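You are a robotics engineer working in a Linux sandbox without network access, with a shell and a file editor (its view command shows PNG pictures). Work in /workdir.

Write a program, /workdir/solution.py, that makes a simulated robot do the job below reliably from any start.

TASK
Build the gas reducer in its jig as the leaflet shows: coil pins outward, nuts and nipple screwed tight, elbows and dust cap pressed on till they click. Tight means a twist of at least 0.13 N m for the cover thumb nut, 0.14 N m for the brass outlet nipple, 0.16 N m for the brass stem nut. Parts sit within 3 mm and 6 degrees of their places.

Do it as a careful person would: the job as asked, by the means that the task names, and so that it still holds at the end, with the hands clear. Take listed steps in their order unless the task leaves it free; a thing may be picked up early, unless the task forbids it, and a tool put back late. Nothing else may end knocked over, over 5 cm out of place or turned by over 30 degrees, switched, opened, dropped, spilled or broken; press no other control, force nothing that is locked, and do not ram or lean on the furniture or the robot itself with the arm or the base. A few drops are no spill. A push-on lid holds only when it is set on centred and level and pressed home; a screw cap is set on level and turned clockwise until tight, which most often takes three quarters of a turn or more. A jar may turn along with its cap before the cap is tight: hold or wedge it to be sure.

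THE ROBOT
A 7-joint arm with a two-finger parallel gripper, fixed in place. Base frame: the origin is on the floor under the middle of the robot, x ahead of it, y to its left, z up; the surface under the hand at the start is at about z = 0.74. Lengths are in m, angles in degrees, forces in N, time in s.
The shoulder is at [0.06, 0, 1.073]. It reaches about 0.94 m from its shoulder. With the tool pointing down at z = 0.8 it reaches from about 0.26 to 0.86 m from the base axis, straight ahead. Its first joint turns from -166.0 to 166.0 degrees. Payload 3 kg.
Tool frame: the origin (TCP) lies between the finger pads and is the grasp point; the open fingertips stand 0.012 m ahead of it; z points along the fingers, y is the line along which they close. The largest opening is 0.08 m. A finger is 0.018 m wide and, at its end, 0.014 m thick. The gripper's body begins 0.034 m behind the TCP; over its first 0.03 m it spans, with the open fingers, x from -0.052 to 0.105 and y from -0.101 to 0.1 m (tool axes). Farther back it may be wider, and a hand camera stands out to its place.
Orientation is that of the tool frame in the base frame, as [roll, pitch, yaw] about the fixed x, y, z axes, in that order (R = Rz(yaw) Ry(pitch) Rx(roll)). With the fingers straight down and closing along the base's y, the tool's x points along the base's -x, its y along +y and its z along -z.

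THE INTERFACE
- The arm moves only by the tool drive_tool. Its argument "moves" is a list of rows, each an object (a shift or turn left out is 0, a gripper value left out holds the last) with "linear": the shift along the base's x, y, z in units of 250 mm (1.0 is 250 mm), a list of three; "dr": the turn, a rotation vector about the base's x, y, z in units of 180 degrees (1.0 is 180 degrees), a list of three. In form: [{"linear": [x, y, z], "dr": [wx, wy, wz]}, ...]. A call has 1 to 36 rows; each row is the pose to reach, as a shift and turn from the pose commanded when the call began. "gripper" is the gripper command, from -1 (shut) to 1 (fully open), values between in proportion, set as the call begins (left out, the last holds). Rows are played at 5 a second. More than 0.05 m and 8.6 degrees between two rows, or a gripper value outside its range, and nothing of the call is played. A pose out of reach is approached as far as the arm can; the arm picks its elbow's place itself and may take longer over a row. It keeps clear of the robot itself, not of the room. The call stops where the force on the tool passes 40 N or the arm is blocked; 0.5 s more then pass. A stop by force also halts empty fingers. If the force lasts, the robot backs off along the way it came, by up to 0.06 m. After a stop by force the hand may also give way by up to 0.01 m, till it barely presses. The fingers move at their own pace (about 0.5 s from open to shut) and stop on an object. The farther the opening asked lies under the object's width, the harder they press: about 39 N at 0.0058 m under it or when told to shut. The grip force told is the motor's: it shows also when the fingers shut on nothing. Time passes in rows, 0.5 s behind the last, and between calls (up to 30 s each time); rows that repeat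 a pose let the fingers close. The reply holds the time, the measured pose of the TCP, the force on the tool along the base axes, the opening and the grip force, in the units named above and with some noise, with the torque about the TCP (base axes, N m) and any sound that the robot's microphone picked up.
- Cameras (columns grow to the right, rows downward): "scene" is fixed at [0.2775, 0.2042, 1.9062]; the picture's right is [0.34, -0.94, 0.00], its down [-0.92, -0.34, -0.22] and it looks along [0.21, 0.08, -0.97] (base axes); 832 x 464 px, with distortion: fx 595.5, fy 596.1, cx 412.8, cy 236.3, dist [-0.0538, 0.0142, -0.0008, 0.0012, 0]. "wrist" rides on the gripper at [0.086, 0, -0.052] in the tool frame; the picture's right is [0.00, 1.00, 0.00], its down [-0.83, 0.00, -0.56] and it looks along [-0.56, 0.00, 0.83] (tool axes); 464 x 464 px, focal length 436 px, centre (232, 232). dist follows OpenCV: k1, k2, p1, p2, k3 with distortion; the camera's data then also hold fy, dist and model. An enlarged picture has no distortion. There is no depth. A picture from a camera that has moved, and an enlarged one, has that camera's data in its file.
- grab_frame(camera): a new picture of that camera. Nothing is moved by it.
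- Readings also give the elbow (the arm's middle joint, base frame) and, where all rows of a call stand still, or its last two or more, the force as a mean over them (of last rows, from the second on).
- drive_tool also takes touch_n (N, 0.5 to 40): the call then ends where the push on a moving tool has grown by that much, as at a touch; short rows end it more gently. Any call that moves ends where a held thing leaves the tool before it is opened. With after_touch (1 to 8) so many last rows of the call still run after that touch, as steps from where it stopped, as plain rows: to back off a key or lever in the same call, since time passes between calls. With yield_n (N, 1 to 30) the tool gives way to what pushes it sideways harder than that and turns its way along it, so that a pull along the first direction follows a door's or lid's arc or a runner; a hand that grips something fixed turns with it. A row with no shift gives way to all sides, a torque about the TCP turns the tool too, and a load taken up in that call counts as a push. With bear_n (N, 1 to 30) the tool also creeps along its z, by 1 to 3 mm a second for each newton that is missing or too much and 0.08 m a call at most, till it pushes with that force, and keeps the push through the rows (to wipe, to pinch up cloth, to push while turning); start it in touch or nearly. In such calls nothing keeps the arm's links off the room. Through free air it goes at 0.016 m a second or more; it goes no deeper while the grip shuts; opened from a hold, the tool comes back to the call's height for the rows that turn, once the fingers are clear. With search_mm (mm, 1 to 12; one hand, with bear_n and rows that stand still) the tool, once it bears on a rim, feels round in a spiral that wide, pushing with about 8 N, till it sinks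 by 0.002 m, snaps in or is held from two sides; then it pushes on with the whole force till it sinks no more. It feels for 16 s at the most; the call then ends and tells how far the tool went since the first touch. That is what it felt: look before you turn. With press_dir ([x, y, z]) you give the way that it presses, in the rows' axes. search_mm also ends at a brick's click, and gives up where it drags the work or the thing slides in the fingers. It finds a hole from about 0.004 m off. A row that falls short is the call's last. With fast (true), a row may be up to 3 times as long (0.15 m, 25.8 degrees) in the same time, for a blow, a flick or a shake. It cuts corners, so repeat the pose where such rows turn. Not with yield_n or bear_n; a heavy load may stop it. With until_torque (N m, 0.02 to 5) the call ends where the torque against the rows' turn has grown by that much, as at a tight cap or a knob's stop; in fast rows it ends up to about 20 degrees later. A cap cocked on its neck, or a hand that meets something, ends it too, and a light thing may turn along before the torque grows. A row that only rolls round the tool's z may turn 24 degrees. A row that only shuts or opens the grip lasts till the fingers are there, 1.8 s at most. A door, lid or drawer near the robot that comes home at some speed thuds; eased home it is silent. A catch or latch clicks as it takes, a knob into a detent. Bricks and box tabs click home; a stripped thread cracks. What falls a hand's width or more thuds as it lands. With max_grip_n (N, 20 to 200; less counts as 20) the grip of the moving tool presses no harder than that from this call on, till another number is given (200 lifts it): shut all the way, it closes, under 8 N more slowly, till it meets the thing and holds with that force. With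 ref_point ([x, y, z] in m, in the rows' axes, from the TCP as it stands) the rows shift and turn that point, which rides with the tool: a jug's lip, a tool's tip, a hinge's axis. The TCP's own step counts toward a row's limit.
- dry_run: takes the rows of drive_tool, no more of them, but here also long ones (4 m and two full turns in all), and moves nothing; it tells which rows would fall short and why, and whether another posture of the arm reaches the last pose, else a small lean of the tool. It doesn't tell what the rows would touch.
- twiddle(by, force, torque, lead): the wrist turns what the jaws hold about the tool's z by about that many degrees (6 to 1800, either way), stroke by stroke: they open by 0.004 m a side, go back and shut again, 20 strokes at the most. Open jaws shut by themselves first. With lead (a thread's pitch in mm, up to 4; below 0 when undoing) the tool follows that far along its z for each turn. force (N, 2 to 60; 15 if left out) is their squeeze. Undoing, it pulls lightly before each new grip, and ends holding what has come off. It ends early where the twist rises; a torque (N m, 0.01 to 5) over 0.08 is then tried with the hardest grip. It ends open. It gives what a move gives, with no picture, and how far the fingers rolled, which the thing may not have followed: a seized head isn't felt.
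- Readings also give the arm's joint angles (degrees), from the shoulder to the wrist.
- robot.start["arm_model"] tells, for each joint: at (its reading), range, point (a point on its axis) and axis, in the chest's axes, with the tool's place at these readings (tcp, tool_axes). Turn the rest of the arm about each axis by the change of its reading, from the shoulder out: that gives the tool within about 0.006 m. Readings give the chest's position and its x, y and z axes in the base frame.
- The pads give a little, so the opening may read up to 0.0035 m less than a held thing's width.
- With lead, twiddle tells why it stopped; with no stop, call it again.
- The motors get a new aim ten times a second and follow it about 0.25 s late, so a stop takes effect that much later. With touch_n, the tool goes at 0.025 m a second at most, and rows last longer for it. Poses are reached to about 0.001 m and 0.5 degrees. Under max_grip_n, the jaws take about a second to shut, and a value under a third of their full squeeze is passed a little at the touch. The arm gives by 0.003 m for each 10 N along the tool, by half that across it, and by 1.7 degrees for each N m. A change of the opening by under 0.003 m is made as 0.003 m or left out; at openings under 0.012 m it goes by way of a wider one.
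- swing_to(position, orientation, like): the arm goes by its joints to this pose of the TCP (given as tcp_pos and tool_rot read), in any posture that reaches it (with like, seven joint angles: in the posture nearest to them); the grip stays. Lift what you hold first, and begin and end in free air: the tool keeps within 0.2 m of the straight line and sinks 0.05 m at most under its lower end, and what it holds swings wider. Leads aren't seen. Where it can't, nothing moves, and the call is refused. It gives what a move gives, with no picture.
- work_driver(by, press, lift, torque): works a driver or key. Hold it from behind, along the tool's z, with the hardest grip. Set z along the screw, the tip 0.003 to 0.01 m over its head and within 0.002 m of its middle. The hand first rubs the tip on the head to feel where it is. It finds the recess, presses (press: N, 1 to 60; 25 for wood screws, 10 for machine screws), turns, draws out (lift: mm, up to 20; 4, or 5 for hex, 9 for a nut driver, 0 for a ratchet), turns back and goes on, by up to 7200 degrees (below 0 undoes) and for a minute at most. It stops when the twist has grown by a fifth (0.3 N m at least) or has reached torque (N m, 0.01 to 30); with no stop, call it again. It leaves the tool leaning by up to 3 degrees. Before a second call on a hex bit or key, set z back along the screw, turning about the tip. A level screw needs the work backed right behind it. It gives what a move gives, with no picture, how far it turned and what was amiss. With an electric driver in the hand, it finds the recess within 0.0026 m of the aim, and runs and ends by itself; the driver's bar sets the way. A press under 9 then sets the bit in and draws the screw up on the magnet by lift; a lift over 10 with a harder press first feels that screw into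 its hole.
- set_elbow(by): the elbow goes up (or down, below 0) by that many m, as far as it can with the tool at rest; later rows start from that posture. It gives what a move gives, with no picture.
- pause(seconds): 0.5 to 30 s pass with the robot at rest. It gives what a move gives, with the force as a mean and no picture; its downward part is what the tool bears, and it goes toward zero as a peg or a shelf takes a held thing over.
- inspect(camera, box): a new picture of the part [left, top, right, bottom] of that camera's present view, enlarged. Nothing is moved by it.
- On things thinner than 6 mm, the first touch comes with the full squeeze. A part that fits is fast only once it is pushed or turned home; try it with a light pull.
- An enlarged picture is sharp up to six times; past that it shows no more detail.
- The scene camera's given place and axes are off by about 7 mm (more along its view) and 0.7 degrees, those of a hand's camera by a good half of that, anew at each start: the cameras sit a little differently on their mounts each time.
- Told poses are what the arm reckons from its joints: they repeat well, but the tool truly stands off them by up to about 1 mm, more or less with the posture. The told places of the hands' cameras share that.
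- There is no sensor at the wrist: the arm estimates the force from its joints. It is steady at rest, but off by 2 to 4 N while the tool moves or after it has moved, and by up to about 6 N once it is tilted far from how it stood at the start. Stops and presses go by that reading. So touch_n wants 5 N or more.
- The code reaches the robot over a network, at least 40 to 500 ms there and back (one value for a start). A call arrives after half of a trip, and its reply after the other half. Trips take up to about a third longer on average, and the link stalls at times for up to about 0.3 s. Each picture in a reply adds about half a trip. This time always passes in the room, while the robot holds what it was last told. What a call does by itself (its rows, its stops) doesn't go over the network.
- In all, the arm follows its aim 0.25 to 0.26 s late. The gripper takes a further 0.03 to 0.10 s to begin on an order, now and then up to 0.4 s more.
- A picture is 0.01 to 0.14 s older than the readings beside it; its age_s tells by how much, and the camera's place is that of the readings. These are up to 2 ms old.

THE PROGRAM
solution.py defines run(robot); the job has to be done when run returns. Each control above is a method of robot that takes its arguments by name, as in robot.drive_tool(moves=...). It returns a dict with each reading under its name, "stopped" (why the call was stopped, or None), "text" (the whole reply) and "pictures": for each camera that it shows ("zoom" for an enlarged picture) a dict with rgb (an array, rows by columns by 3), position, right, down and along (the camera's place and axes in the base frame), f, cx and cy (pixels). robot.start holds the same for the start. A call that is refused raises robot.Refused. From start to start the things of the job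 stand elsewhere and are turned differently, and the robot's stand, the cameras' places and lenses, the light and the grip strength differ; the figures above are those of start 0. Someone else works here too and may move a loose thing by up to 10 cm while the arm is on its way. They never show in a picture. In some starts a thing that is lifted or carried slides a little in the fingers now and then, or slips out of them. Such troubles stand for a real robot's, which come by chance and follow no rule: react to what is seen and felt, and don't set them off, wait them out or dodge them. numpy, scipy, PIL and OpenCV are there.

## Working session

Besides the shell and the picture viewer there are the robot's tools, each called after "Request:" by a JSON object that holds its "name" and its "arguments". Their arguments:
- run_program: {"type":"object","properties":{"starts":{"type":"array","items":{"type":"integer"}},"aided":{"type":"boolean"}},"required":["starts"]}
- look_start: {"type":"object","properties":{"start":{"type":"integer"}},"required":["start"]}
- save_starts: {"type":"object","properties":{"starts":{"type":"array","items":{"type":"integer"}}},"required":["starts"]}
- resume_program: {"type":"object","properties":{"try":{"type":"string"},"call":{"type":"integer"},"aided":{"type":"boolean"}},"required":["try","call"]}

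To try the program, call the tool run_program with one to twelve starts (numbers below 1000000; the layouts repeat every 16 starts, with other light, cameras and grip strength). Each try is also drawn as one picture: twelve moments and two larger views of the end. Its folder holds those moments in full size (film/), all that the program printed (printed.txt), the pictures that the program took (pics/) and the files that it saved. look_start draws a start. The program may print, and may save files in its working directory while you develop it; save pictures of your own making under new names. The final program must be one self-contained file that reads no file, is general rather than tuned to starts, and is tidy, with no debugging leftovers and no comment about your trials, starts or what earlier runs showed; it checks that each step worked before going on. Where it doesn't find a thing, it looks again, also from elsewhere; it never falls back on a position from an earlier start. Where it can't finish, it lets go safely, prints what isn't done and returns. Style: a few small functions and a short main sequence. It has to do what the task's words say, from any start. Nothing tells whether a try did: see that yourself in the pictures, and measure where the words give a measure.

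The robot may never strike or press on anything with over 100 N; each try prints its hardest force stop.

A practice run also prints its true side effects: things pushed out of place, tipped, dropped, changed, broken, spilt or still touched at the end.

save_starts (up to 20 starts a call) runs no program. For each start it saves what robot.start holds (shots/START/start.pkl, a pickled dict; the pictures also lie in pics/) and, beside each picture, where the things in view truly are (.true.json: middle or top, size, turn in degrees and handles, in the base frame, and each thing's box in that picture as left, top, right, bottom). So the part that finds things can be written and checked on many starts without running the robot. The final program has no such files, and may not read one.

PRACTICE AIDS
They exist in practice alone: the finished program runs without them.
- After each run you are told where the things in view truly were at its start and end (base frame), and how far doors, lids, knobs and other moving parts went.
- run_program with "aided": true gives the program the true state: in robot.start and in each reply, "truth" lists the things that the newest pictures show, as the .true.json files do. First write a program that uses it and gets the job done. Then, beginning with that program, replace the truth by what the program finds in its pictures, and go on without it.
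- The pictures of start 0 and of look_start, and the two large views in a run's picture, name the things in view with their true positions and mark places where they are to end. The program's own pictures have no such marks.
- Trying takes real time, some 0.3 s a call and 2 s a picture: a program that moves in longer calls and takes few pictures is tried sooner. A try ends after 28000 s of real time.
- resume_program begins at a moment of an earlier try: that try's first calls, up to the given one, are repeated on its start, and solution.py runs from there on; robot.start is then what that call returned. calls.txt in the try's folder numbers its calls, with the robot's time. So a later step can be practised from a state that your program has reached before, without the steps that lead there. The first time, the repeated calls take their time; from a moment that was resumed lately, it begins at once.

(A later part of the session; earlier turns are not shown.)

```bash
cd /workdir && cat src/f_bench.py && sed -n 1,200p src/g_seeing.py
```

```text
# ---------------------------------------------------------------- what is where, and how the hand gets there

PITCHES = (0, 12, -12, 24, -24, 30, 36, -36, 44, 50)


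@dataclass(eq=False)
class Thing:
    """One part at its pose."""
    part: Part
    pose: np.ndarray
    match: float = 1.0
    fitted: bool = False
    held: np.ndarray = None

    def shape(self):
        return self.part.shape.at(self.pose)

    def points(self):
        return apply(self.pose, self.part.points)

    def middle(self):
        return apply(self.pose, self.part.middle)


class Relief:
    """The height of whatever stands on each square millimetre of the bench."""

    def __init__(self, level, heights):
        self.level, self.heights = level, heights

    @staticmethod
    def cells(points):
        return tuple(np.clip(np.round(points[:, :2]).astype(int) + 1200, 0, 2399).T)

    def plus(self, points):
        heights = self.heights.copy()
        for offset in ring(1.2, 0, 6):
            np.maximum.at(heights, self.cells(points + offset), points[:, 2].astype(np.float32))
        return Relief(self.level, heights)

    def clearance(self, pose, points):
        points = apply(pose, points)
        return float((points[:, 2] - self.heights[self.cells(points)]).min())

    def under(self, view, pixel):
        """The point that a pixel looks at."""
        points = np.array([view.on_level(pixel, z) for z in np.arange(self.level + 110, self.level - 2, -2)])
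        return points[np.argmax(points[:, 2] <= self.heights[self.cells(points)])]


@dataclass(order=True)
class Carry:
    """A way to move a thing: the tool's pose for taking it, its pose and width in the fingers, and where it goes."""
    effort: float
    tool: np.ndarray = field(compare=False)
    held: np.ndarray = field(compare=False)
    width: float = field(compare=False)
    target: np.ndarray = field(compare=False)
    unchecked: np.ndarray = field(compare=False, default=None)

    def end(self):
        return self.target @ inv(self.held)


def opening(width):
    return int(min(width + 7, 80))


def grasps(thing):
    """The ways to pinch a thing: (effort, tool, the variant of its pose, width, point between the pads)."""
    part = thing.part
    for pose, (rank, (width, point, line)), side in itertools.product(part.variants(thing.pose), enumerate(part.pinches), (1, -1)):
        line, point = side * pose[:3, :3] @ line, apply(pose, point)
        if abs(line[2]) < 0.14:
            level = shift(*point) @ downward(heading(line) - 90, 0, np.degrees(np.arcsin(line[2])))
            for pitch in PITCHES:
                yield 2 * rank + abs(pitch) / 10 + 10 * abs(line[2]), level @ turn(y=pitch) @ shift(z=-3), pose, width, point


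def lifted(tool, hand, relief, margin=1):
    """The tool's pose, raised as far as it takes for these points of the hand to be clear of everything."""
    return raised(tool, max(0, margin - relief.clearance(tool, hand)))


def on_pads(point):
    return abs(point[0]) < 8 and point[2] < 11.9


def carries(thing, targets, relief, lean):
    """The ways to bring a thing to one of the targets with the tool leaning at most so much there, the best first."""
    queue, here, targets = [], relief.plus(thing.points()), np.reshape(targets, (-1, 4, 4))
    margin = 1 if thing.part.height > 3 else -0.7
    for effort, tool, pose, width, point in grasps(thing):
        ends = targets @ inv(pose) @ tool
        leans = np.degrees(np.arccos(np.clip(-ends[:, 2, 2], -1, 1)))
        if not (leans < lean).any() or (more := strain(tool)) > 10:
            continue
        tool = lifted(tool, hand_points(opening(width)), here, margin)
        if on_pads(point := apply(inv(tool), point)):
            efforts = effort + more + leans / 10 + abs(wrap(heading(ends[:, :3, 1].T) - heading(tool[:3, 1]))) / 200
            queue += [Carry(efforts[i], tool, inv(tool) @ pose, width, targets[i], point) for i in np.flatnonzero(leans < lean)]
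    heapq.heapify(queue)
    while queue:
        way = heapq.heappop(queue)
        if way.unchecked is None:
            yield way
        elif (more := strain(way.end())) < 10:
            slip = inv(way.end()) @ lifted(way.end(), hand_points(opening(way.width), way.width), relief, margin)
            tool, point = way.tool @ slip, apply(inv(slip), way.unchecked)
            if on_pads(point) and here.clearance(tool, hand_points(opening(way.width))) > margin - 0.5:
                effort = way.effort + more + norm(point - (0, 0, 3)) / 4
                heapq.heappush(queue, Carry(effort, tool, inv(slip) @ way.held, way.width, way.target))


def route(arm, goal, relief, load=NOTHING):
    """Stops that lead to the goal: straight up, across, and straight down. A wrist that has to spin does so upright."""
    def upright(pose):
        out = (pose[:3, 3] - SHOULDER) * (1, 1, 0)
        return shift(*pose[:3, 3] - unit(out) * max(0, norm(out) - 750)) @ downward(leaning(pose)[0])

    spins = abs(wrap(twist(goal) - twist(arm.aim))) > 30
    stops = [arm.aim, upright(arm.aim), upright(goal), goal] if spins else [arm.aim, goal]
    points = np.vstack([hand_points(80)[::3], load])
    top = max(pose[2, 3] - min(relief.clearance(pose, points) - 25, apply(pose, points)[:, 2].min() - relief.level - 45)
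              for pose in arm.path(stops, 15))
    return [raised(stop, max(0, top - stop[2, 3])) for stop in stops] + [goal]


# ---------------------------------------------------------------- finding things

CELL = 4
CHART = (600, 600)
SPOTS = [polar(radius, bearing) for radius, step in ((390, 32), (690, 21)) for bearing in range(-130, 140, step)]
OTHER_SPOTS = [polar(radius, bearing) for radius, step in ((300, 30), (540, 20), (840, 16)) for bearing in range(-120, 130, step)]


def chart_cells(points):
    """Where points lie on a chart, which is a coarse map of the bench."""
    return tuple(np.moveaxis(np.clip((points[..., :2] + 1200) // CELL, 0, 599).astype(int), -1, 0))


def chart_point(cell):
    return np.append((np.array(cell) + 0.5) * CELL - 1200, 0)


def overview(point):
    """A tool pose, high over everything, from which the camera looks down on a point of the bench."""
    out, radii = (point - SHOULDER)[:2], (250, 390, 660, 890)
    place = polar(np.interp(norm(out), radii, (330, 420, 580, 640)), heading(out), 1060)
    return shift(*place) @ downward(heading(out), np.interp(norm(out), radii, (35, 30, 15, 5)))


def patches(mask, least):
    """The connected patches of a mask that have at least so many pixels, the largest first."""
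    _, labels, stats, _ = cv2.connectedComponentsWithStats(mask.astype(np.uint8))
    return [labels == i for i in np.argsort(-stats[:, 4]) if i and stats[i, 4] >= least]


def best_rectangle(bare, length, width, open_side=False):
    """The pose of the rectangle on a chart that is least bare inside and most bare around; its +y side may be open."""
    found, (x, y) = [], (np.indices((131, 131)) - 65) * CELL
    for yaw in range(0, 360 if open_side else 180, 2):
        u, v, _ = np.moveaxis(apply(turn(z=-yaw), np.stack([x, y, 0 * x], -1)), -1, 0)
        beyond = np.maximum(abs(u) - length / 2, abs(v) - width / 2)
        inside, rim = (beyond < 0) & (beyond > -25), (beyond >= 0) & (beyond < 12) & ((v < 0) | (not open_side))
        score = cv2.filter2D(np.float32(bare), -1, rim / rim.sum() - inside / inside.sum())
        found.append((score.max(), yaw, chart_point(np.unravel_index(score.argmax(), CHART))))
    _, yaw, middle = max(found, key=lambda triple: triple[0])
    return shift(*middle) @ turn(z=yaw)


def overlay(view, patch, thing, reach):
    """Slides a thing level to where it best fills a patch of the picture; returns how well, and the thing there."""
    scale = view.scale(thing.middle())
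    mask = view.cover(apply(thing.pose, thing.part.shape.skin(round(min(0.9 / scale, 1.2), 1) + 0.1)))
    padded = np.pad(np.float32(patch), span := int(reach * scale) + 1)
    inside, around = (cv2.matchTemplate(padded, np.float32(m), cv2.TM_CCORR) for m in (mask, grown(mask, 5 * scale) & ~mask))
    score = inside / (mask.sum() + around + 1)
    step = np.array(cv2.minMaxLoc(score)[3]) - span
    moved = view.on_level(view.project(thing.middle()) + step, thing.middle()[2]) - thing.middle()
    return float(score.max()), Thing(thing.part, shift(*moved) @ thing.pose)


def coloured(tints, colour):
    """The share of these tints that a part of this colour may show, from pale to deep."""
    off, way = tints - GREY, np.subtract(colour, GREY)
    depth = np.clip(off @ way / (way @ way + 1e-9), 0.6, 2.2)
    return (norm(off - np.outer(depth, way), axis=1) < 0.17 + 0.15 * norm(way)).mean()


def guesses(view, patch, green, level):
    """Things that would make about this patch in the picture, each with how well it fills it, the best first."""
    pixel, radius = cv2.minEnclosingCircle(np.float32(view.grid[patch]))
    radius /= view.scale(view.on_level(pixel, level))
    found = []
    for part in PARTS:
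        for rest in part.rests if coloured(view.tint[patch] - green, part.colour) > 0.25 and part.radius > 0.45 * radius else ():
            if norm(apply(rest, part.points)[:, :2], axis=1).max() > 1.8 * radius:
                continue
            at = view.on_level(pixel, level + apply(rest, part.middle)[2])
            period = part.period if abs(rest[2, 2]) > 0.99 else 360
            for sector in range(0, period, 90):
                yaws = range(sector, min(period, sector + 90), 6 if part.radius > 25 else 15)
                things = [Thing(part, shift(*at[:2], level) @ turn(z=yaw) @ rest) for yaw in yaws]
                found.append(max((overlay(view, patch, thing, 0.6 * radius) for thing in things), key=lambda pair: pair[0]))
    return sorted(found, key=lambda pair: -pair[0])


def settle(view, thing, reach, others):
    """Fits a thing that rests within reach of its pose to the picture; returns it with the share of edges that match."""
    part, centre = thing.part, shift(*thing.middle())
    poses = [centre @ turn(z=a) @ inv(centre) @ thing.pose for a in (0, -3, 3, -6, 6)] + part.lookalikes(thing.pose)
    fits = [measure(view, part.shape, pose, shift(*apply(pose, part.middle)), (1, 1, 0.02, 0.01, 0.01, 4), others)
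            for pose in scan(view.coarser(160), part.shape, poses, part.middle, reach, others)[:2]]
    return Thing(part, *max(fits, key=lambda pair: pair[1], default=(thing.pose, 0.0)))


def propped(view, thing, others):
    """A thing that matches poorly as it is may lean on something; returns the better of the two fits."""
    part, centre, points = thing.part, shift(*thing.middle()), thing.points()
    tips = [centre @ turn(*way) @ inv(centre) for way in ring(13, 0, 8)]
    poses = [raised(tip, points[:, 2].min() - apply(tip, points)[:, 2].min()) @ thing.pose for tip in tips]
    fits = [measure(view, part.shape, pose, shift(*apply(pose, part.middle)), (1, 1, 0.7, 5, 5, 5), others)
            for pose in scan(view.coarser(160), part.shape, poses, part.middle, 6, others)[:3]]
    return Thing(part, *max(fits + [(thing.pose, thing.match)], key=lambda pair: pair[1] + 0.1 * (pair[0] is thing.pose)))


def refit(view, thing, others):
    """Fits a thing that should be at its pose to the picture; another pose near by has to match clearly better."""
    part, frame = thing.part, view.facing(thing.middle())
    poses = [frame @ shift(z=deeper) @ turn(x=tipped) @ inv(frame) @ thing.pose for deeper in (0, -4, 4, -8, 8) for tipped in (0, -8, 8)]
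    poses += part.lookalikes(thing.pose) if part.period < 360 else []
    starts = scan(view.coarser(200), part.shape, poses, part.middle, 10, others, frame[:3, 2])
    fits = [measure(view, part.shape, thing.pose, frame, (1, 1, 0.05, 1, 1, 1), others)]
    fits += [measure(view, part.shape, pose, frame, (1, 1, 1, 3, 2, 2), others) for pose in starts[:2]]
    return Thing(part, *max(fits, key=lambda pair: pair[1] + 0.07 * (pair is fits[0])))


def tumbled(view, part, ground):
    """Fits a part that lies any way round on or over a point to the picture."""
    tips = [np.eye(4)] + [turn(*way) for way in ring(25, 0, 6)]
    turns = [tip @ turn(z=yaw) @ way for tip in tips for way in [np.eye(4)] + part.lying
             for yaw in range(0, part.period if abs(way[2, 2]) > 0.99 else 360, 6 if part.radius > 60 else 15)]
    middles = [view.on_level(view.project(ground), ground[2] + z) for z in (-15, 10, 35)]
    poses = [shift(*middle) @ way @ shift(*-part.middle) for middle in middles for way in turns]
    fits = [measure(view, part.shape, pose, view.facing(apply(pose, part.middle)), (2, 2, 12, 10, 10, 10))
            for pose in scan(view.coarser(112), part.shape, poses, part.middle, 0.5 * part.radius + 4)[:8]]
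    return Thing(part, *max(fits, key=lambda pair: pair[1], default=(poses[0], 0.0)))


def changes(view, before, region, size):
    """Pixels in a region around which a picture has edges that an earlier one from the same place has not."""
    fresh = (view.edginess - [cv2.dilate(layer, np.ones((5, 5))) for layer in before.edginess]).max(0)
    score = cv2.GaussianBlur(np.float32((fresh > 0.4) & region), (0, 0), 0.8 * size) * size
    for _ in range(3):
        _, most, _, pixel = cv2.minMaxLoc(score)
        if most > 0.2:
            yield pixel
        cv2.circle(score, pixel, int(2 * size), 0, -1)


class Bench:
    """What is known about the bench: its top, the fixtures, the parts, and other things that are in the way."""

    def __init__(self, arm):
        self.arm, self.level, self.green = arm, 740.0, np.array([-0.25, -0.16])
        self.bare, self.clutter = np.zeros(CHART, bool), np.ones(CHART, bool)
        self.fixtures, self.portraits, self.things = {}, {}, []

    def top(self):
        """The chart of the whole top: the hull of what was seen bare."""
        chart, cells = np.zeros(CHART, np.uint8), cv2.findNonZero(np.uint8(grown(grown(self.bare, -3), 3)))
        return (chart if cells is None else cv2.fillConvexPoly(chart, cv2.convexHull(cells), 1)) > 0

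    def shapes(self, without=None):
        return join([shape.at(pose) for shape, pose in self.fixtures.items()]
                    + [thing.shape() for thing in self.things if thing is not without])

    def hiding(self, without=None):
        return self.shapes(without) + fingers(self.arm.gap).at(self.arm.pose)

    def relief(self, without=None):
        ground = np.kron(np.float32(self.level + 40 * (self.clutter & grown(self.top(), -1))), np.ones((CELL, CELL), np.float32))
        return Relief(self.level, ground).plus(self.shapes(without).skin(1.2))

    def look_from(self, tool):
        """Brings the open hand to this pose, or as near over it as is safe."""
        relief = self.relief()
        self.arm.go(*route(self.arm, lifted(tool, hand_points(80), relief, 10), relief), gap=80)

    def busy(self, view):
        """The pixels that do not have the top's colour."""
        return norm(view.tint - self.green, axis=2) > 0.15

    def strange(self, view):
        """The pixels on the top that show something other than the top itself and the known things."""
        ground = view.on_level(view.grid, self.level)
        scale = view.scale(view.on_level(view.centre, self.level))
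        known = view.cover(self.shapes().skin(1.2), 2.5 * scale + 1) | view.cover(LEAFLET.at(self.fixtures[LEAFLET]).skin(1.2), 10 * scale)
        return self.busy(view) & grown(self.top(), -2)[chart_cells(ground)] & ~known

    def chart(self, view):
        greenish = view.tint[(view.tint < (-0.1, -0.02)).all(2)]
        if len(greenish) > 30000:
            self.green = np.median(greenish, axis=0)
        self.bare[chart_cells(view.on_level(view.grid[grown(~self.busy(view), -2)], self.level))] = True
        return view

    def sweep(self, spots):
        """Goes over those spots that lie on or near the top, always to the nearest, and yields a picture of each."""
        spots = [(spot, overview(spot)) for spot in spots]
        while True:
            near = grown(self.top(), 20)
            choice = [i for i, (spot, _) in enumerate(spots) if near[chart_cells(spot)] or not near.any()]
            if not choice:
                return
            self.look_from(spots.pop(min(choice, key=lambda i: norm((spots[i][1] - self.arm.pose)[:3, 3])))[1])
            yield self.chart(self.arm.view())

    def locate(self, shape, outline, turns, views):
        """The pose of a fixture whose base plate has about this outline on the chart."""
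        plate = shape.solids[0][0]
        middle = (plate.low + plate.high) / 2
        view = min(views, key=lambda v: norm(v.project(raised(outline, self.level)[:3, 3]) - v.centre))
        poses = [raised(outline, self.level) @ turn(z=a + b) @ shift(*-middle[:2]) for a in turns for b in (-3, 0, 3)]
        pose = scan(view, shape, poses, middle, 15)[0]
```

```bash
cd /workdir && sed -n 200,400p src/g_seeing.py
```

```text
        pose = scan(view, shape, poses, middle, 15)[0]
        return measure(view, shape, pose, pose, (2, 2, 0.05, 0.01, 0.01, 2))

    def view_jig(self, yaw, pitch):
        """A picture of the whole jig."""
        self.look_from(self.arm.aiming(apply(self.fixtures[JIG], (0, -20, 40)), yaw, pitch, 270))
        return self.arm.view()

    def calibrate(self):
        """Fits the jig's pose and the camera's true place on the hand to pictures of the jig from all sides."""
        arm, jig = self.arm, self.fixtures[JIG]
        views = [self.view_jig(azimuth(jig) + yaw, pitch) for yaw, pitch in ((0, 30), (-75, 0), (45, 0), (165, 0))]
        sights = [(v, JIG, lambda x, v=v: inv(v.told @ nudge(x[6:])) @ jig @ nudge(x)) for v in views]
        x, match = fit(sights, (5, 5, 5, 0.2, 0.2, 2, 3, 3, 4, 0.4, 0.4, 0.4), (5, 4, 3, 2, 1.4, 1, 0.6, 0.4, 0.3))
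        if match < 0.3:
            raise Trouble('the jig does not look as it should')
        self.fixtures[JIG], arm.correction = jig @ nudge(x), nudge(x[6:])
        self.level = self.fixtures[JIG][2, 3]

    def track(self, *riding):
        """Measures the casting anew, as it has some play in the jig, and returns the picture.

        The fitted things and these go along with it.
        """
        jig = self.fixtures[JIG]
        view = self.view_jig(azimuth(jig) + 30, 25)
        others = join(thing.shape() for thing in self.things) + fingers(80).at(self.arm.pose)
        pose, match = measure(view, CASTING, jig, jig, (1.6, 1.6, 0.02, 0.01, 0.01, 1), others.around(jig[:3, 3], 300))
        if match > 0.2:
            self.fixtures[JIG] = pose
            for thing in self.things:
                if thing.fitted or thing in riding:
                    thing.pose = pose @ inv(jig) @ thing.pose
        return view

    def recognise(self, centre, radius):
        """The part that lies about this point, from an enlarged picture; None if nothing there is one."""
        view = self.arm.view(centre, radius + 9)
        small, others = view.coarser(112), self.hiding().around(centre, radius + 150)
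        strange = self.strange(small)
        patch = strange & (norm(small.grid - small.project(centre), axis=2) < (radius + 3) * small.scale(centre))
        found = guesses(small, patch, self.green, self.level) if patch.sum() > 20 else []
        things = [settle(view, guess, 6, others) for fill, guess in found[:12] if fill > max(0.3, found[0][0] - 0.35)]
        for thing in things:
            thing.match *= overlay(small, strange, thing, 0)[0] ** 0.5
        best = max((thing for thing in things if thing.match > 0.1), key=lambda thing: thing.match, default=None)
        if best and best.match < 0.35 and others.around(best.middle(), best.part.radius + 3).solids:
            best = propped(view, best, others)
        if not best or best.match < 0.22:
            return None
        if best.part is GASKET and best.pose[2, 3] > self.level + 6:
            poses = [raised(best.pose, -12) @ turn(z=a) for a in range(0, 180, 3)]
            self.fixtures[GASKET_REST] = scan(small, GASKET_REST, poses, np.zeros(3), 8)[0]
        return best

    def take_stock(self, view):
        """Forgets the things that have gone from this picture, makes out the new ones, and charts what else is there."""
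        open_view = ~view.cover(fingers(self.arm.gap).at(self.arm.pose).skin(0.3), 4)
        whole, bare = grown(np.pad(open_view, 1), -4)[1:-1, 1:-1], open_view & ~grown(self.busy(view), 3)
        self.things = [thing for thing in self.things if thing.fitted or not
                       (bare & (mask := view.cover(thing.points()))).sum() > 0.4 * mask.sum() + 20]
        strange, tried = self.strange(view) & open_view, np.zeros_like(bare)
        while found := patches(grown(strange & ~tried, 1), 90):
            pixel, radius = cv2.minEnclosingCircle(np.float32(view.grid[found[0]]))
            centre, before = view.on_level(pixel, self.level + 8), (strange & found[0]).sum()
            radius /= view.scale(centre)
            if 6 < radius < 110 and whole[found[0]].all() and (thing := self.recognise(centre, radius)):
                self.things.append(thing)
                strange &= self.strange(view)
            if (strange & found[0]).sum() > 0.8 * before:
                tried |= found[0]
        cells = chart_cells(view.on_level(view.grid, self.level))
        for mask in [open_view] + patches(strange, 90):
            self.clutter[cells[0][mask], cells[1][mask]] = mask is not open_view

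    def inspect(self, thing):
        """Where a thing in the fingers or in a fixture is, measured against the fixtures that show beside it."""
        middle, reach = thing.middle(), thing.part.radius + 12
        view, others = self.arm.view(middle, reach), self.hiding(thing).around(middle, 200)
        fixed = (CASTING.at(self.fixtures[JIG]) + RACK.at(self.fixtures[RACK])).around(middle, reach + 10)
        drift, match = measure(view, fixed, np.eye(4), view.facing(middle), (1, 1, 0.05, 0.01, 0.01, 0.01), others + thing.shape())
        return refit(View(view.picture, inv(view.told) @ inv(drift) @ view.pose) if match > 0.25 else view, thing, others)

    def check_rack(self):
        """Measures the rack anew, as it is light and may have been shifted."""
        self.look_from(overview(self.fixtures[RACK][:3, 3]))
        self.portraits[RACK] = self.arm.view()
        pose, match = self.locate(RACK, raised(self.fixtures[RACK], -self.level), [0], [self.portraits[RACK]])
        if match > 0.3:
            self.fixtures[RACK] = pose

    def loose(self, part):
        return [thing for thing in self.things if thing.part is part and not thing.fitted]

    def second_look(self, thing, first):
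        """One picture leaves open how far away a thing is; this fits it to that one and to a nearer one from the side."""
        arm, part, sight = self.arm, thing.part, first.facing(thing.middle())
        tools = [arm.aiming(thing.middle(), azimuth(sight) + yaw, pitch, 170 + part.radius) for yaw in range(-60, 121, 30) for pitch in (0, 12, 24, 34)]
        self.look_from(min(tools, key=lambda tool: strain(tool) + abs(angle((tool @ arm.mount)[:3, 2], sight[:3, 2]) - 20)))
        view = arm.view(thing.middle(), part.radius + 15)
        poses = [shift(*deeper * sight[:3, 2]) @ pose for deeper in range(-20, 21, 2) for pose in [thing.pose] + part.lookalikes(thing.pose)]
        pose = (scan(view.coarser(160), part.shape, poses, part.middle, 1) + [thing.pose])[0] @ shift(*part.middle)
        x, match = fit([(v, part.shape, lambda x, v=v: inv(v.pose) @ pose @ nudge(x) @ shift(*-part.middle)) for v in (first, view)],
                       (2, 2, 2, 6, 6, 6))
        return Thing(part, pose @ nudge(x) @ shift(*-part.middle), match)

    def hiding_places(self, part):
        """Goes to where a fallen part may be, and yields each point: new things on the fixtures, odd things on the top."""
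        relief = self.relief()
        for shape, before in self.portraits.items():
            self.look_from(before.told @ inv(self.arm.mount))
            view = self.arm.view()
            size = part.radius * view.scale(self.fixtures[shape][:3, 3])
            for pixel in changes(view, before, view.cover(shape.at(self.fixtures[shape]).skin(1.2), size + 3), size):
                yield relief.under(view, pixel)
            if shape is RACK and part in PEGS:
                yield (self.fixtures[RACK] @ PEGS[part])[:3, 3]
        for point in self.doubtful()[:4]:
            self.look_from(overview(point))
            yield point + self.level * UP

    def plausible(self, thing):
        """Whether a thing matches well, is no known one, and neither floats nor lies inside something."""
        points = thing.points()
        return (thing.match > (0.45 if thing.part in PEGS else 0.28) and self.shapes().contains(points, -2).mean() < 0.35
                and points[:, 2].min() > self.level - 5 and self.relief().clearance(np.eye(4), points) < 6
                and all(norm(other.middle() - thing.middle()) > 10 for other in self.things if other.part is thing.part))

    def rummage(self, part):
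        """Looks for a part that lies any way round, on a fixture or against something."""
        found = [(tumbled(zoom := self.arm.view(point, 1.5 * part.radius + 8), part, point), zoom) for point in self.hiding_places(part)]
        for thing, zoom in sorted(found, key=lambda pair: -pair[0].match)[:4]:
            if thing.match > 0.26 and self.plausible(thing := self.second_look(thing, zoom)):
                self.things.append(thing)
                return

    def doubtful(self):
        """The places in reach where there is something that has not been made out."""
        middles = [chart_point(np.argwhere(patch).mean(0)) for patch in patches(self.clutter & grown(self.top(), -2), 8)]
        return [point for point in middles if norm((point - SHOULDER)[:2]) < 920]

    def search(self, part, count=1, near=()):
        """Looks for parts of a kind till so many are known: at these places, on the fixtures, then all over the bench."""
        def look(spots):
            views = self.sweep(spots)
            while len(self.loose(part)) < count and (view := next(views, None)):
                self.take_stock(view)

        look(near)
        look(self.doubtful())
        if len(self.loose(part)) < count:
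            self.rummage(part)
        for spots in (lambda: SPOTS, self.doubtful, lambda: OTHER_SPOTS, self.doubtful):
            look(spots())
        return self.loose(part)

    def find_fixtures(self, views):
        """Finds the leaflet, the jig and the rack in these pictures, and learns how the camera sits."""
        def find_leaflet():
            self.fixtures[LEAFLET] = raised(best_rectangle(self.bare, 426, 100, True), self.level) @ shift(y=-52)

        find_leaflet()
        self.fixtures[JIG], _ = self.locate(JIG, best_rectangle(self.bare, 249, 221), (0, 90, 180, 270), views)
        self.calibrate()
        self.bare[:] = False
        views = [self.chart(View(view.picture, self.arm.correction)) for view in views]
        find_leaflet()
        bare = self.bare.copy()
        bare[chart_cells(JIG.at(self.fixtures[JIG]).skin(1.2))] = True
        self.fixtures[RACK], match = self.locate(RACK, best_rectangle(bare, 220, 110), (0, 180), views)
        if match < 0.3:
            raise Trouble('the rack does not look as it should')

    def survey(self):
        """Finds the fixtures and takes stock of the parts."""
        views = [self.chart(self.arm.view())]
        for spots in (SPOTS, OTHER_SPOTS, SPOTS):
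            views = list(self.sweep(spots)) + views
            try:
                self.find_fixtures(views)
                break
            except Trouble as trouble:
                print(f'Looking again, since {trouble}.')
        else:
            raise Trouble('the jig and the rack are not to be found')
        self.things += [Thing(part, self.fixtures[RACK] @ peg) for part, peg in PEGS.items()]
        for view in self.sweep(SPOTS):
            self.take_stock(view)
        self.check_rack()
        self.portraits[JIG] = self.track()
```

```bash
cd /workdir && cat src/h_work.py
```

```text
# ---------------------------------------------------------------- handling parts

@dataclass
class Step:
    """A part and its place in the jig. The fingers bring it to `stop` over that place, or to `slack` over it at the least."""
    part: Part
    place: np.ndarray
    stop: float = 0.0
    slack: float = 2.5
    press: float = 0.0
    twist: float = 0.0
    pitch: float = 1.0


def free_spots(bench, relief, count=2):
    """Places in easy reach that have the most room around them."""
    free = grown(bench.top(), -5) & (relief.heights[::CELL, ::CELL] < bench.level + 1)
    distance = norm(np.moveaxis(np.indices(CHART), 0, -1) * CELL - 1200 - SHOULDER[:2], axis=2)
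    room = np.minimum(CELL * cv2.distanceTransform(np.uint8(free), cv2.DIST_L2, 3), 130) - np.maximum(abs(distance - 540) - 110, 0)
    for _ in range(count):
        cell = np.unravel_index((room - abs(distance - 540) / 20).argmax(), CHART)
        cv2.circle(room, cell[::-1], 25, -999, -1)
        yield shift(*chart_point(cell)[:2], bench.level)


def plan(bench, thing, goal, lean):
    """The next carry for a thing, or None, and whether it ends at the goal rather than at a place to take it from anew."""
    part, relief, rack = thing.part, bench.relief(thing), bench.fixtures[RACK]

    def turned(places, rests):
        return [pose for place in places for yaw in range(0, 360, 15) for rest in rests
                if relief.clearance(pose := place @ turn(z=yaw) @ rest, part.points) > -13]

    def in_reach(way):
        return bench.arm.reaches([way.tool, way.end()])

    def via(places, count, targets, lean):
        """The easiest pair of carries, to one of these places and on to one of the targets, among the first so many."""
        pairs = [(way, next(carries(Thing(part, way.target), targets, relief, lean), None))
                 for way in itertools.islice(carries(thing, places, relief, 56), count)]
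        pairs = sorted((pair for pair in pairs if pair[1]), key=lambda pair: pair[0].effort + pair[1].effort)
        return next((pair for pair in pairs[:8] if in_reach(pair[0])), (None, None))

    if way := next(filter(in_reach, itertools.islice(carries(thing, part.variants(goal), relief, lean), 8)), None):
        return way, True
    spots, upright = list(free_spots(bench, relief)), thing.pose[2, 2] > 0.9
    stands = turned([rack @ hole for hole in part.holes], [np.eye(4)])
    if upright and part is not ELBOW or not part.holes:
        stands = turned(spots if upright else spots + [rack @ flat for flat in RACK_FLATS], part.rests[:1])
    way, _ = via(stands, 8, part.variants(goal), lean)
    if not way or way.effort > 16:
        detour, after = via(turned(spots, [rest for rest in part.rests if abs(rest[2, 2]) < 0.9]), 48, stands, 56)
        way = detour if detour and (not way or after.effort + 2 < way.effort) else way
    return way, False


def rough_grasp(bench, thing):
    """A grasp across a thing's centre, however it lies: good enough to bring it to a better place."""
    points, relief, ways = thing.points(), bench.relief(), []
    for yaw, pitch in itertools.product(range(0, 360, 10), PITCHES):
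        tool = shift(*points.mean(0)) @ downward(yaw, pitch) @ shift(z=-3)
        x, y, _ = apply(inv(tool), points).T
        width = 2 * abs(y[abs(x) < 11]).max() + 3
        tool = lifted(tool, hand_points(opening(width)), relief, 1 if thing.part.height > 3 else -0.7)
        if width < 74 and strain(tool) < 40 and on_pads(apply(inv(tool), points.mean(0))):
            ways.append(Carry(strain(tool) + width / 10 + abs(pitch) / 20, tool, inv(tool) @ thing.pose, width, None))
    for way in sorted(ways)[:12]:
        if bench.arm.reaches([way.tool]):
            return way
    raise Trouble(f'the hand cannot get at the {thing.part.name}')


def hover(bench, tool, part):
    """Brings the open hand to where the camera sees the part that the tool would hold at this pose."""
    bench.look_from(tool @ shift(z=-30 - part.radius))


def pick(bench, thing, way):
    """Looks closely at a thing and takes it, unless it lies otherwise than was planned for."""
    arm, part, before = bench.arm, thing.part, thing.pose
    hover(bench, way.tool, part)
    seen = settle(arm.view(thing.middle(), part.radius + 10), thing, 6, bench.hiding(thing).around(thing.middle(), 200))
    if seen.match < min(0.25, 0.45 * thing.match):
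        raise Trouble(f'the {part.name} is not where it was')
    thing.pose = seen.pose
    moved = part.like(thing.pose, before) @ inv(before)
    if norm(turn_of(moved)) > 15:
        return False
    tool = moved @ way.tool
    arm.go(raised(tool, max(part.height, 20)), gap=opening(way.width), rest=0)
    if arm.feel(tool) > 3.5:
        raise Trouble(f'the fingers met something on the way to the {part.name}')
    thing.held = inv(arm.pose) @ thing.pose
    arm.grip(0)
    if not arm.holding or way.target is not None and not -5 < arm.gap - way.width < 2:
        raise Trouble(f'the fingers missed the {part.name}')
    return True


def lower(bench, thing, target, slack):
    """Lines the held thing up over its target and lowers it; returns whether it came to within `slack` of that."""
    arm, part = bench.arm, thing.part
    thing.pose = arm.pose @ thing.held
    seen = bench.inspect(thing)
    if seen.match < 0.22:
        raise Trouble(f'the {part.name} does not lie in the fingers as it should')
    thing.held = inv(arm.pose) @ seen.pose
    tool = part.like(target, seen.pose) @ inv(thing.held)
    arm.go(raised(tool, (arm.pose - tool)[2, 3] - 3))
    arm.feel(raised(tool, -0.5))
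    if (arm.pose - tool)[2, 3] > slack:
        arm.drive([arm.aim] * 3, bear_n=8, search_mm=3, press_dir=[0, 0, -1])
    thing.pose = arm.pose @ thing.held
    return (arm.pose - tool)[2, 3] < slack


def bring(bench, thing, way, slack):
    """Carries the held thing to its target."""
    relief, body = bench.relief(thing), np.vstack([thing.part.points * (k, k, 1) for k in (1, 0.6, 0.1)])
    above = 8 - relief.clearance(way.target, body)
    bench.arm.go(*route(bench.arm, raised(way.end(), above), relief, apply(thing.held, body)))
    for _ in range(3):
        if lower(bench, thing, way.target, slack):
            return
        bench.arm.go(raised(bench.arm.aim, above - (thing.pose - way.target)[2, 3]))
    raise Trouble(f'the {thing.part.name} does not go in')


def let_go(bench, thing):
    """Opens the fingers and lifts them clear of the thing."""
    arm, thing.held = bench.arm, None
    arm.grip(min(arm.gap + 9, 80) if arm.holding else max(arm.gap, 20))
    arm.go(raised(arm.aim, thing.part.height + 12), rest=0)


def seated(bench, thing, step, tool):
    """Looks from up to three sides whether a thing stands at its pose; if it is seen elsewhere, that is noted."""
    part, centre = thing.part, shift(*thing.middle())
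    sides = sorted((centre @ downward(leaning(tool)[0] + a) for a in (60, -60, 120, -120, 180)), key=strain)
    for side in [tool] + sides[:2]:
        hover(bench, side, part)
        seen = bench.inspect(thing)
        off = inv(thing.pose) @ part.like(seen.pose, thing.pose)
        turned = angle(off[:3, 2], UP) if step.twist else norm(turn_of(off))
        if seen.match > 0.25 and norm(apply(off, part.middle) - part.middle) < 2.7 and turned < 5:
            return True
    if seen.match < 0.3:
        raise Trouble(f'the {part.name} did not stay where it was put')
    thing.pose = seen.pose
    return False


def set_aside(bench, thing):
    """Puts the held thing down on a free place, whichever way it lies in the fingers."""
    arm, relief, lean = bench.arm, bench.relief(thing), leaning(bench.arm.aim)[1:]
    load, middle = apply(thing.held, thing.part.points), apply(thing.held, thing.part.middle)
    tools = [spot @ downward(yaw, *lean) @ shift(*-middle) for spot in free_spots(bench, relief) for yaw in range(0, 360, 15)]
    tools = [raised(tool, -relief.clearance(tool, np.vstack([load, hand_points(opening(arm.gap))]))) for tool in tools]
    tool = min(tools, key=lambda tool: strain(tool) + tool[2, 3] / 2)
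    arm.go(*route(arm, raised(tool, 25), relief, load))
    arm.feel(raised(tool, -1))


def free_hand(bench, thing):
    """Puts the thing down if it is in the fingers and lifts them clear; returns where it left them."""
    arm = bench.arm
    if arm.holding and thing.held is not None and not thing.fitted:
        with contextlib.suppress(Trouble):
            arm.relax()
            set_aside(bench, thing)
    place = thing.middle() if thing.held is None else apply(arm.pose @ thing.held, thing.part.middle)
    with contextlib.suppress(Trouble):
        let_go(bench, thing)
    arm.relax()
    return place


def start_over(bench, thing):
    """Frees the hand, forgets where the thing was and looks for it there."""
    count, places = len(bench.loose(thing.part)), [free_hand(bench, thing), thing.middle()]
    bench.things.remove(thing)
    bench.search(thing.part, count, places)


def press_home(arm, step, clicks):
    """Presses the held part down till a click has been heard."""
    for force in (step.press, 30, 30):
        arm.drive([arm.aim] * 12, bear_n=force)
        if arm.clicks > clicks:
            return
    raise Trouble(f'the {step.part.name} does not click home')


def screw_tight(arm, step):
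    for force in (15, 15, 15, 60, 60):
        arm.read(arm.robot.twiddle(by=1800, force=force, torque=step.twist, lead=step.pitch))
        if 'torque asked for' in arm.stopped:
            return
    raise Trouble(f'the {step.part.name} does not get tight')


def install(bench, thing, step, way):
    """Puts the held thing into its place, makes it fast and looks whether it sits there; returns whether it does."""
    arm, clicks, fast = bench.arm, bench.arm.clicks, bool(step.press or step.twist)
    bring(bench, thing, way, step.slack - step.stop)
    tool, seen = arm.aim, inv(thing.held)
    if fast and angle(seen[:3, 2], -UP) > 6 or step.twist and norm(seen[:2, 3]) > 2.5:
        raise Trouble(f'the {thing.part.name} has slid in the fingers')
    if step.press:
        press_home(arm, step, clicks)
    thing.fitted = fast
    if step.twist:
        screw_tight(arm, step)
    let_go(bench, thing)
    thing.pose = thing.part.like(bench.fixtures[JIG] @ step.place, thing.pose)
    arm.relax()
    portrait = bench.track(thing)
    if seated(bench, thing, step, tool):
        thing.fitted, bench.portraits[JIG] = True, portrait
    elif fast:
        raise Trouble(f'the {thing.part.name} is fast, but does not sit as it should')
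    return thing.fitted


def advance(bench, thing, step, rough):
    """Carries a thing once, into its place or to where it can be taken better; returns whether it is fitted."""
    part, goal = thing.part, raised(bench.fixtures[JIG] @ step.place, step.stop)
    if part.holes and thing.pose[2, 2] < 0.9:
        bench.check_rack()
    way, final = (None, False) if rough else plan(bench, thing, goal, 3 if step.press or step.twist else 25)
    if not pick(bench, thing, way := way or rough_grasp(bench, thing)):
        return False
    if final:
        return install(bench, thing, step, way)
    if way.target is None:
        start_over(bench, thing)
    else:
        bring(bench, thing, way, 3)
        let_go(bench, thing)
        thing.pose = part.like(way.target, thing.pose)
        bench.arm.relax()
    return False


def fit_part(bench, step):
    """Finds the step's part and works on it till it is seen in its place."""
    part, thing, troubles = step.part, None, 0
    for _ in range(14):
        if thing not in bench.things:
            if not (things := bench.search(part)):
                raise Trouble(f'no {part.name} is to be found')
            thing = sorted(things, key=lambda thing: -thing.match)[troubles // 2 % len(things)]
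        try:
            if advance(bench, thing, step, troubles == 3):
                return
            troubles += troubles == 3
        except Trouble as trouble:
            if thing.fitted:
                raise
            print(f'Trying again, since {trouble}.')
            troubles += 1
            start_over(bench, thing)
            bench.track()
    raise Trouble(f'the {part.name} cannot be fitted')


STEPS = [Step(NARROW_SPRING, shift(30, 0, 24)), Step(SEAT, shift(-32, 0, 24.8)), Step(LEVER, shift(z=42)),
         Step(GASKET, shift(z=56), 5.7, 10), Step(DIAPHRAGM, shift(z=57.5)), Step(WIDE_SPRING, shift(z=60.2)),
         Step(COVER, shift(z=59), slack=3.5), *(Step(THUMB_NUT, shift(x, y, 63), 4, 8.5, twist=0.2) for x, y in STUDS),
         Step(STRAINER, shift(94, 0, 32), 3, 12), Step(COPPER_WASHER, shift(0, -98, 46), 2, 6),
         Step(CAP, shift(94, 0, 42.2), slack=4, press=25), Step(NIPPLE, shift(0, -98, 35.2) @ turn(z=6), 4, 11, twist=0.21, pitch=1.5),
         *(Step(ELBOW, shift(x, -98, 32) @ turn(z=-90), 2, 8, press=25) for x in (-46, 46)),
         Step(COIL, shift(-102, 0, 46)), Step(STEEL_WASHER, shift(-102, 0, 85), 2, 6),
         Step(STEM_NUT, shift(-102, 0, 86.8), 4, 9, twist=0.24)]


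def run(robot):
    bench, steps = Bench(Arm(robot)), list(STEPS)
    try:
        bench.survey()
        while steps:
            fit_part(bench, steps[0])
            steps.pop(0)
        print('The gas reducer is built.')
    except (Trouble, robot.Refused) as trouble:
        print(f'Stopped, since {trouble}. Not fitted: {", ".join(step.part.name for step in steps)}.')
    with contextlib.suppress(Trouble, robot.Refused):
        for thing in bench.things:
            if thing.held is not None:
                free_hand(bench, thing)
        bench.arm.go(raised(bench.arm.aim, 80), gap=80)
```

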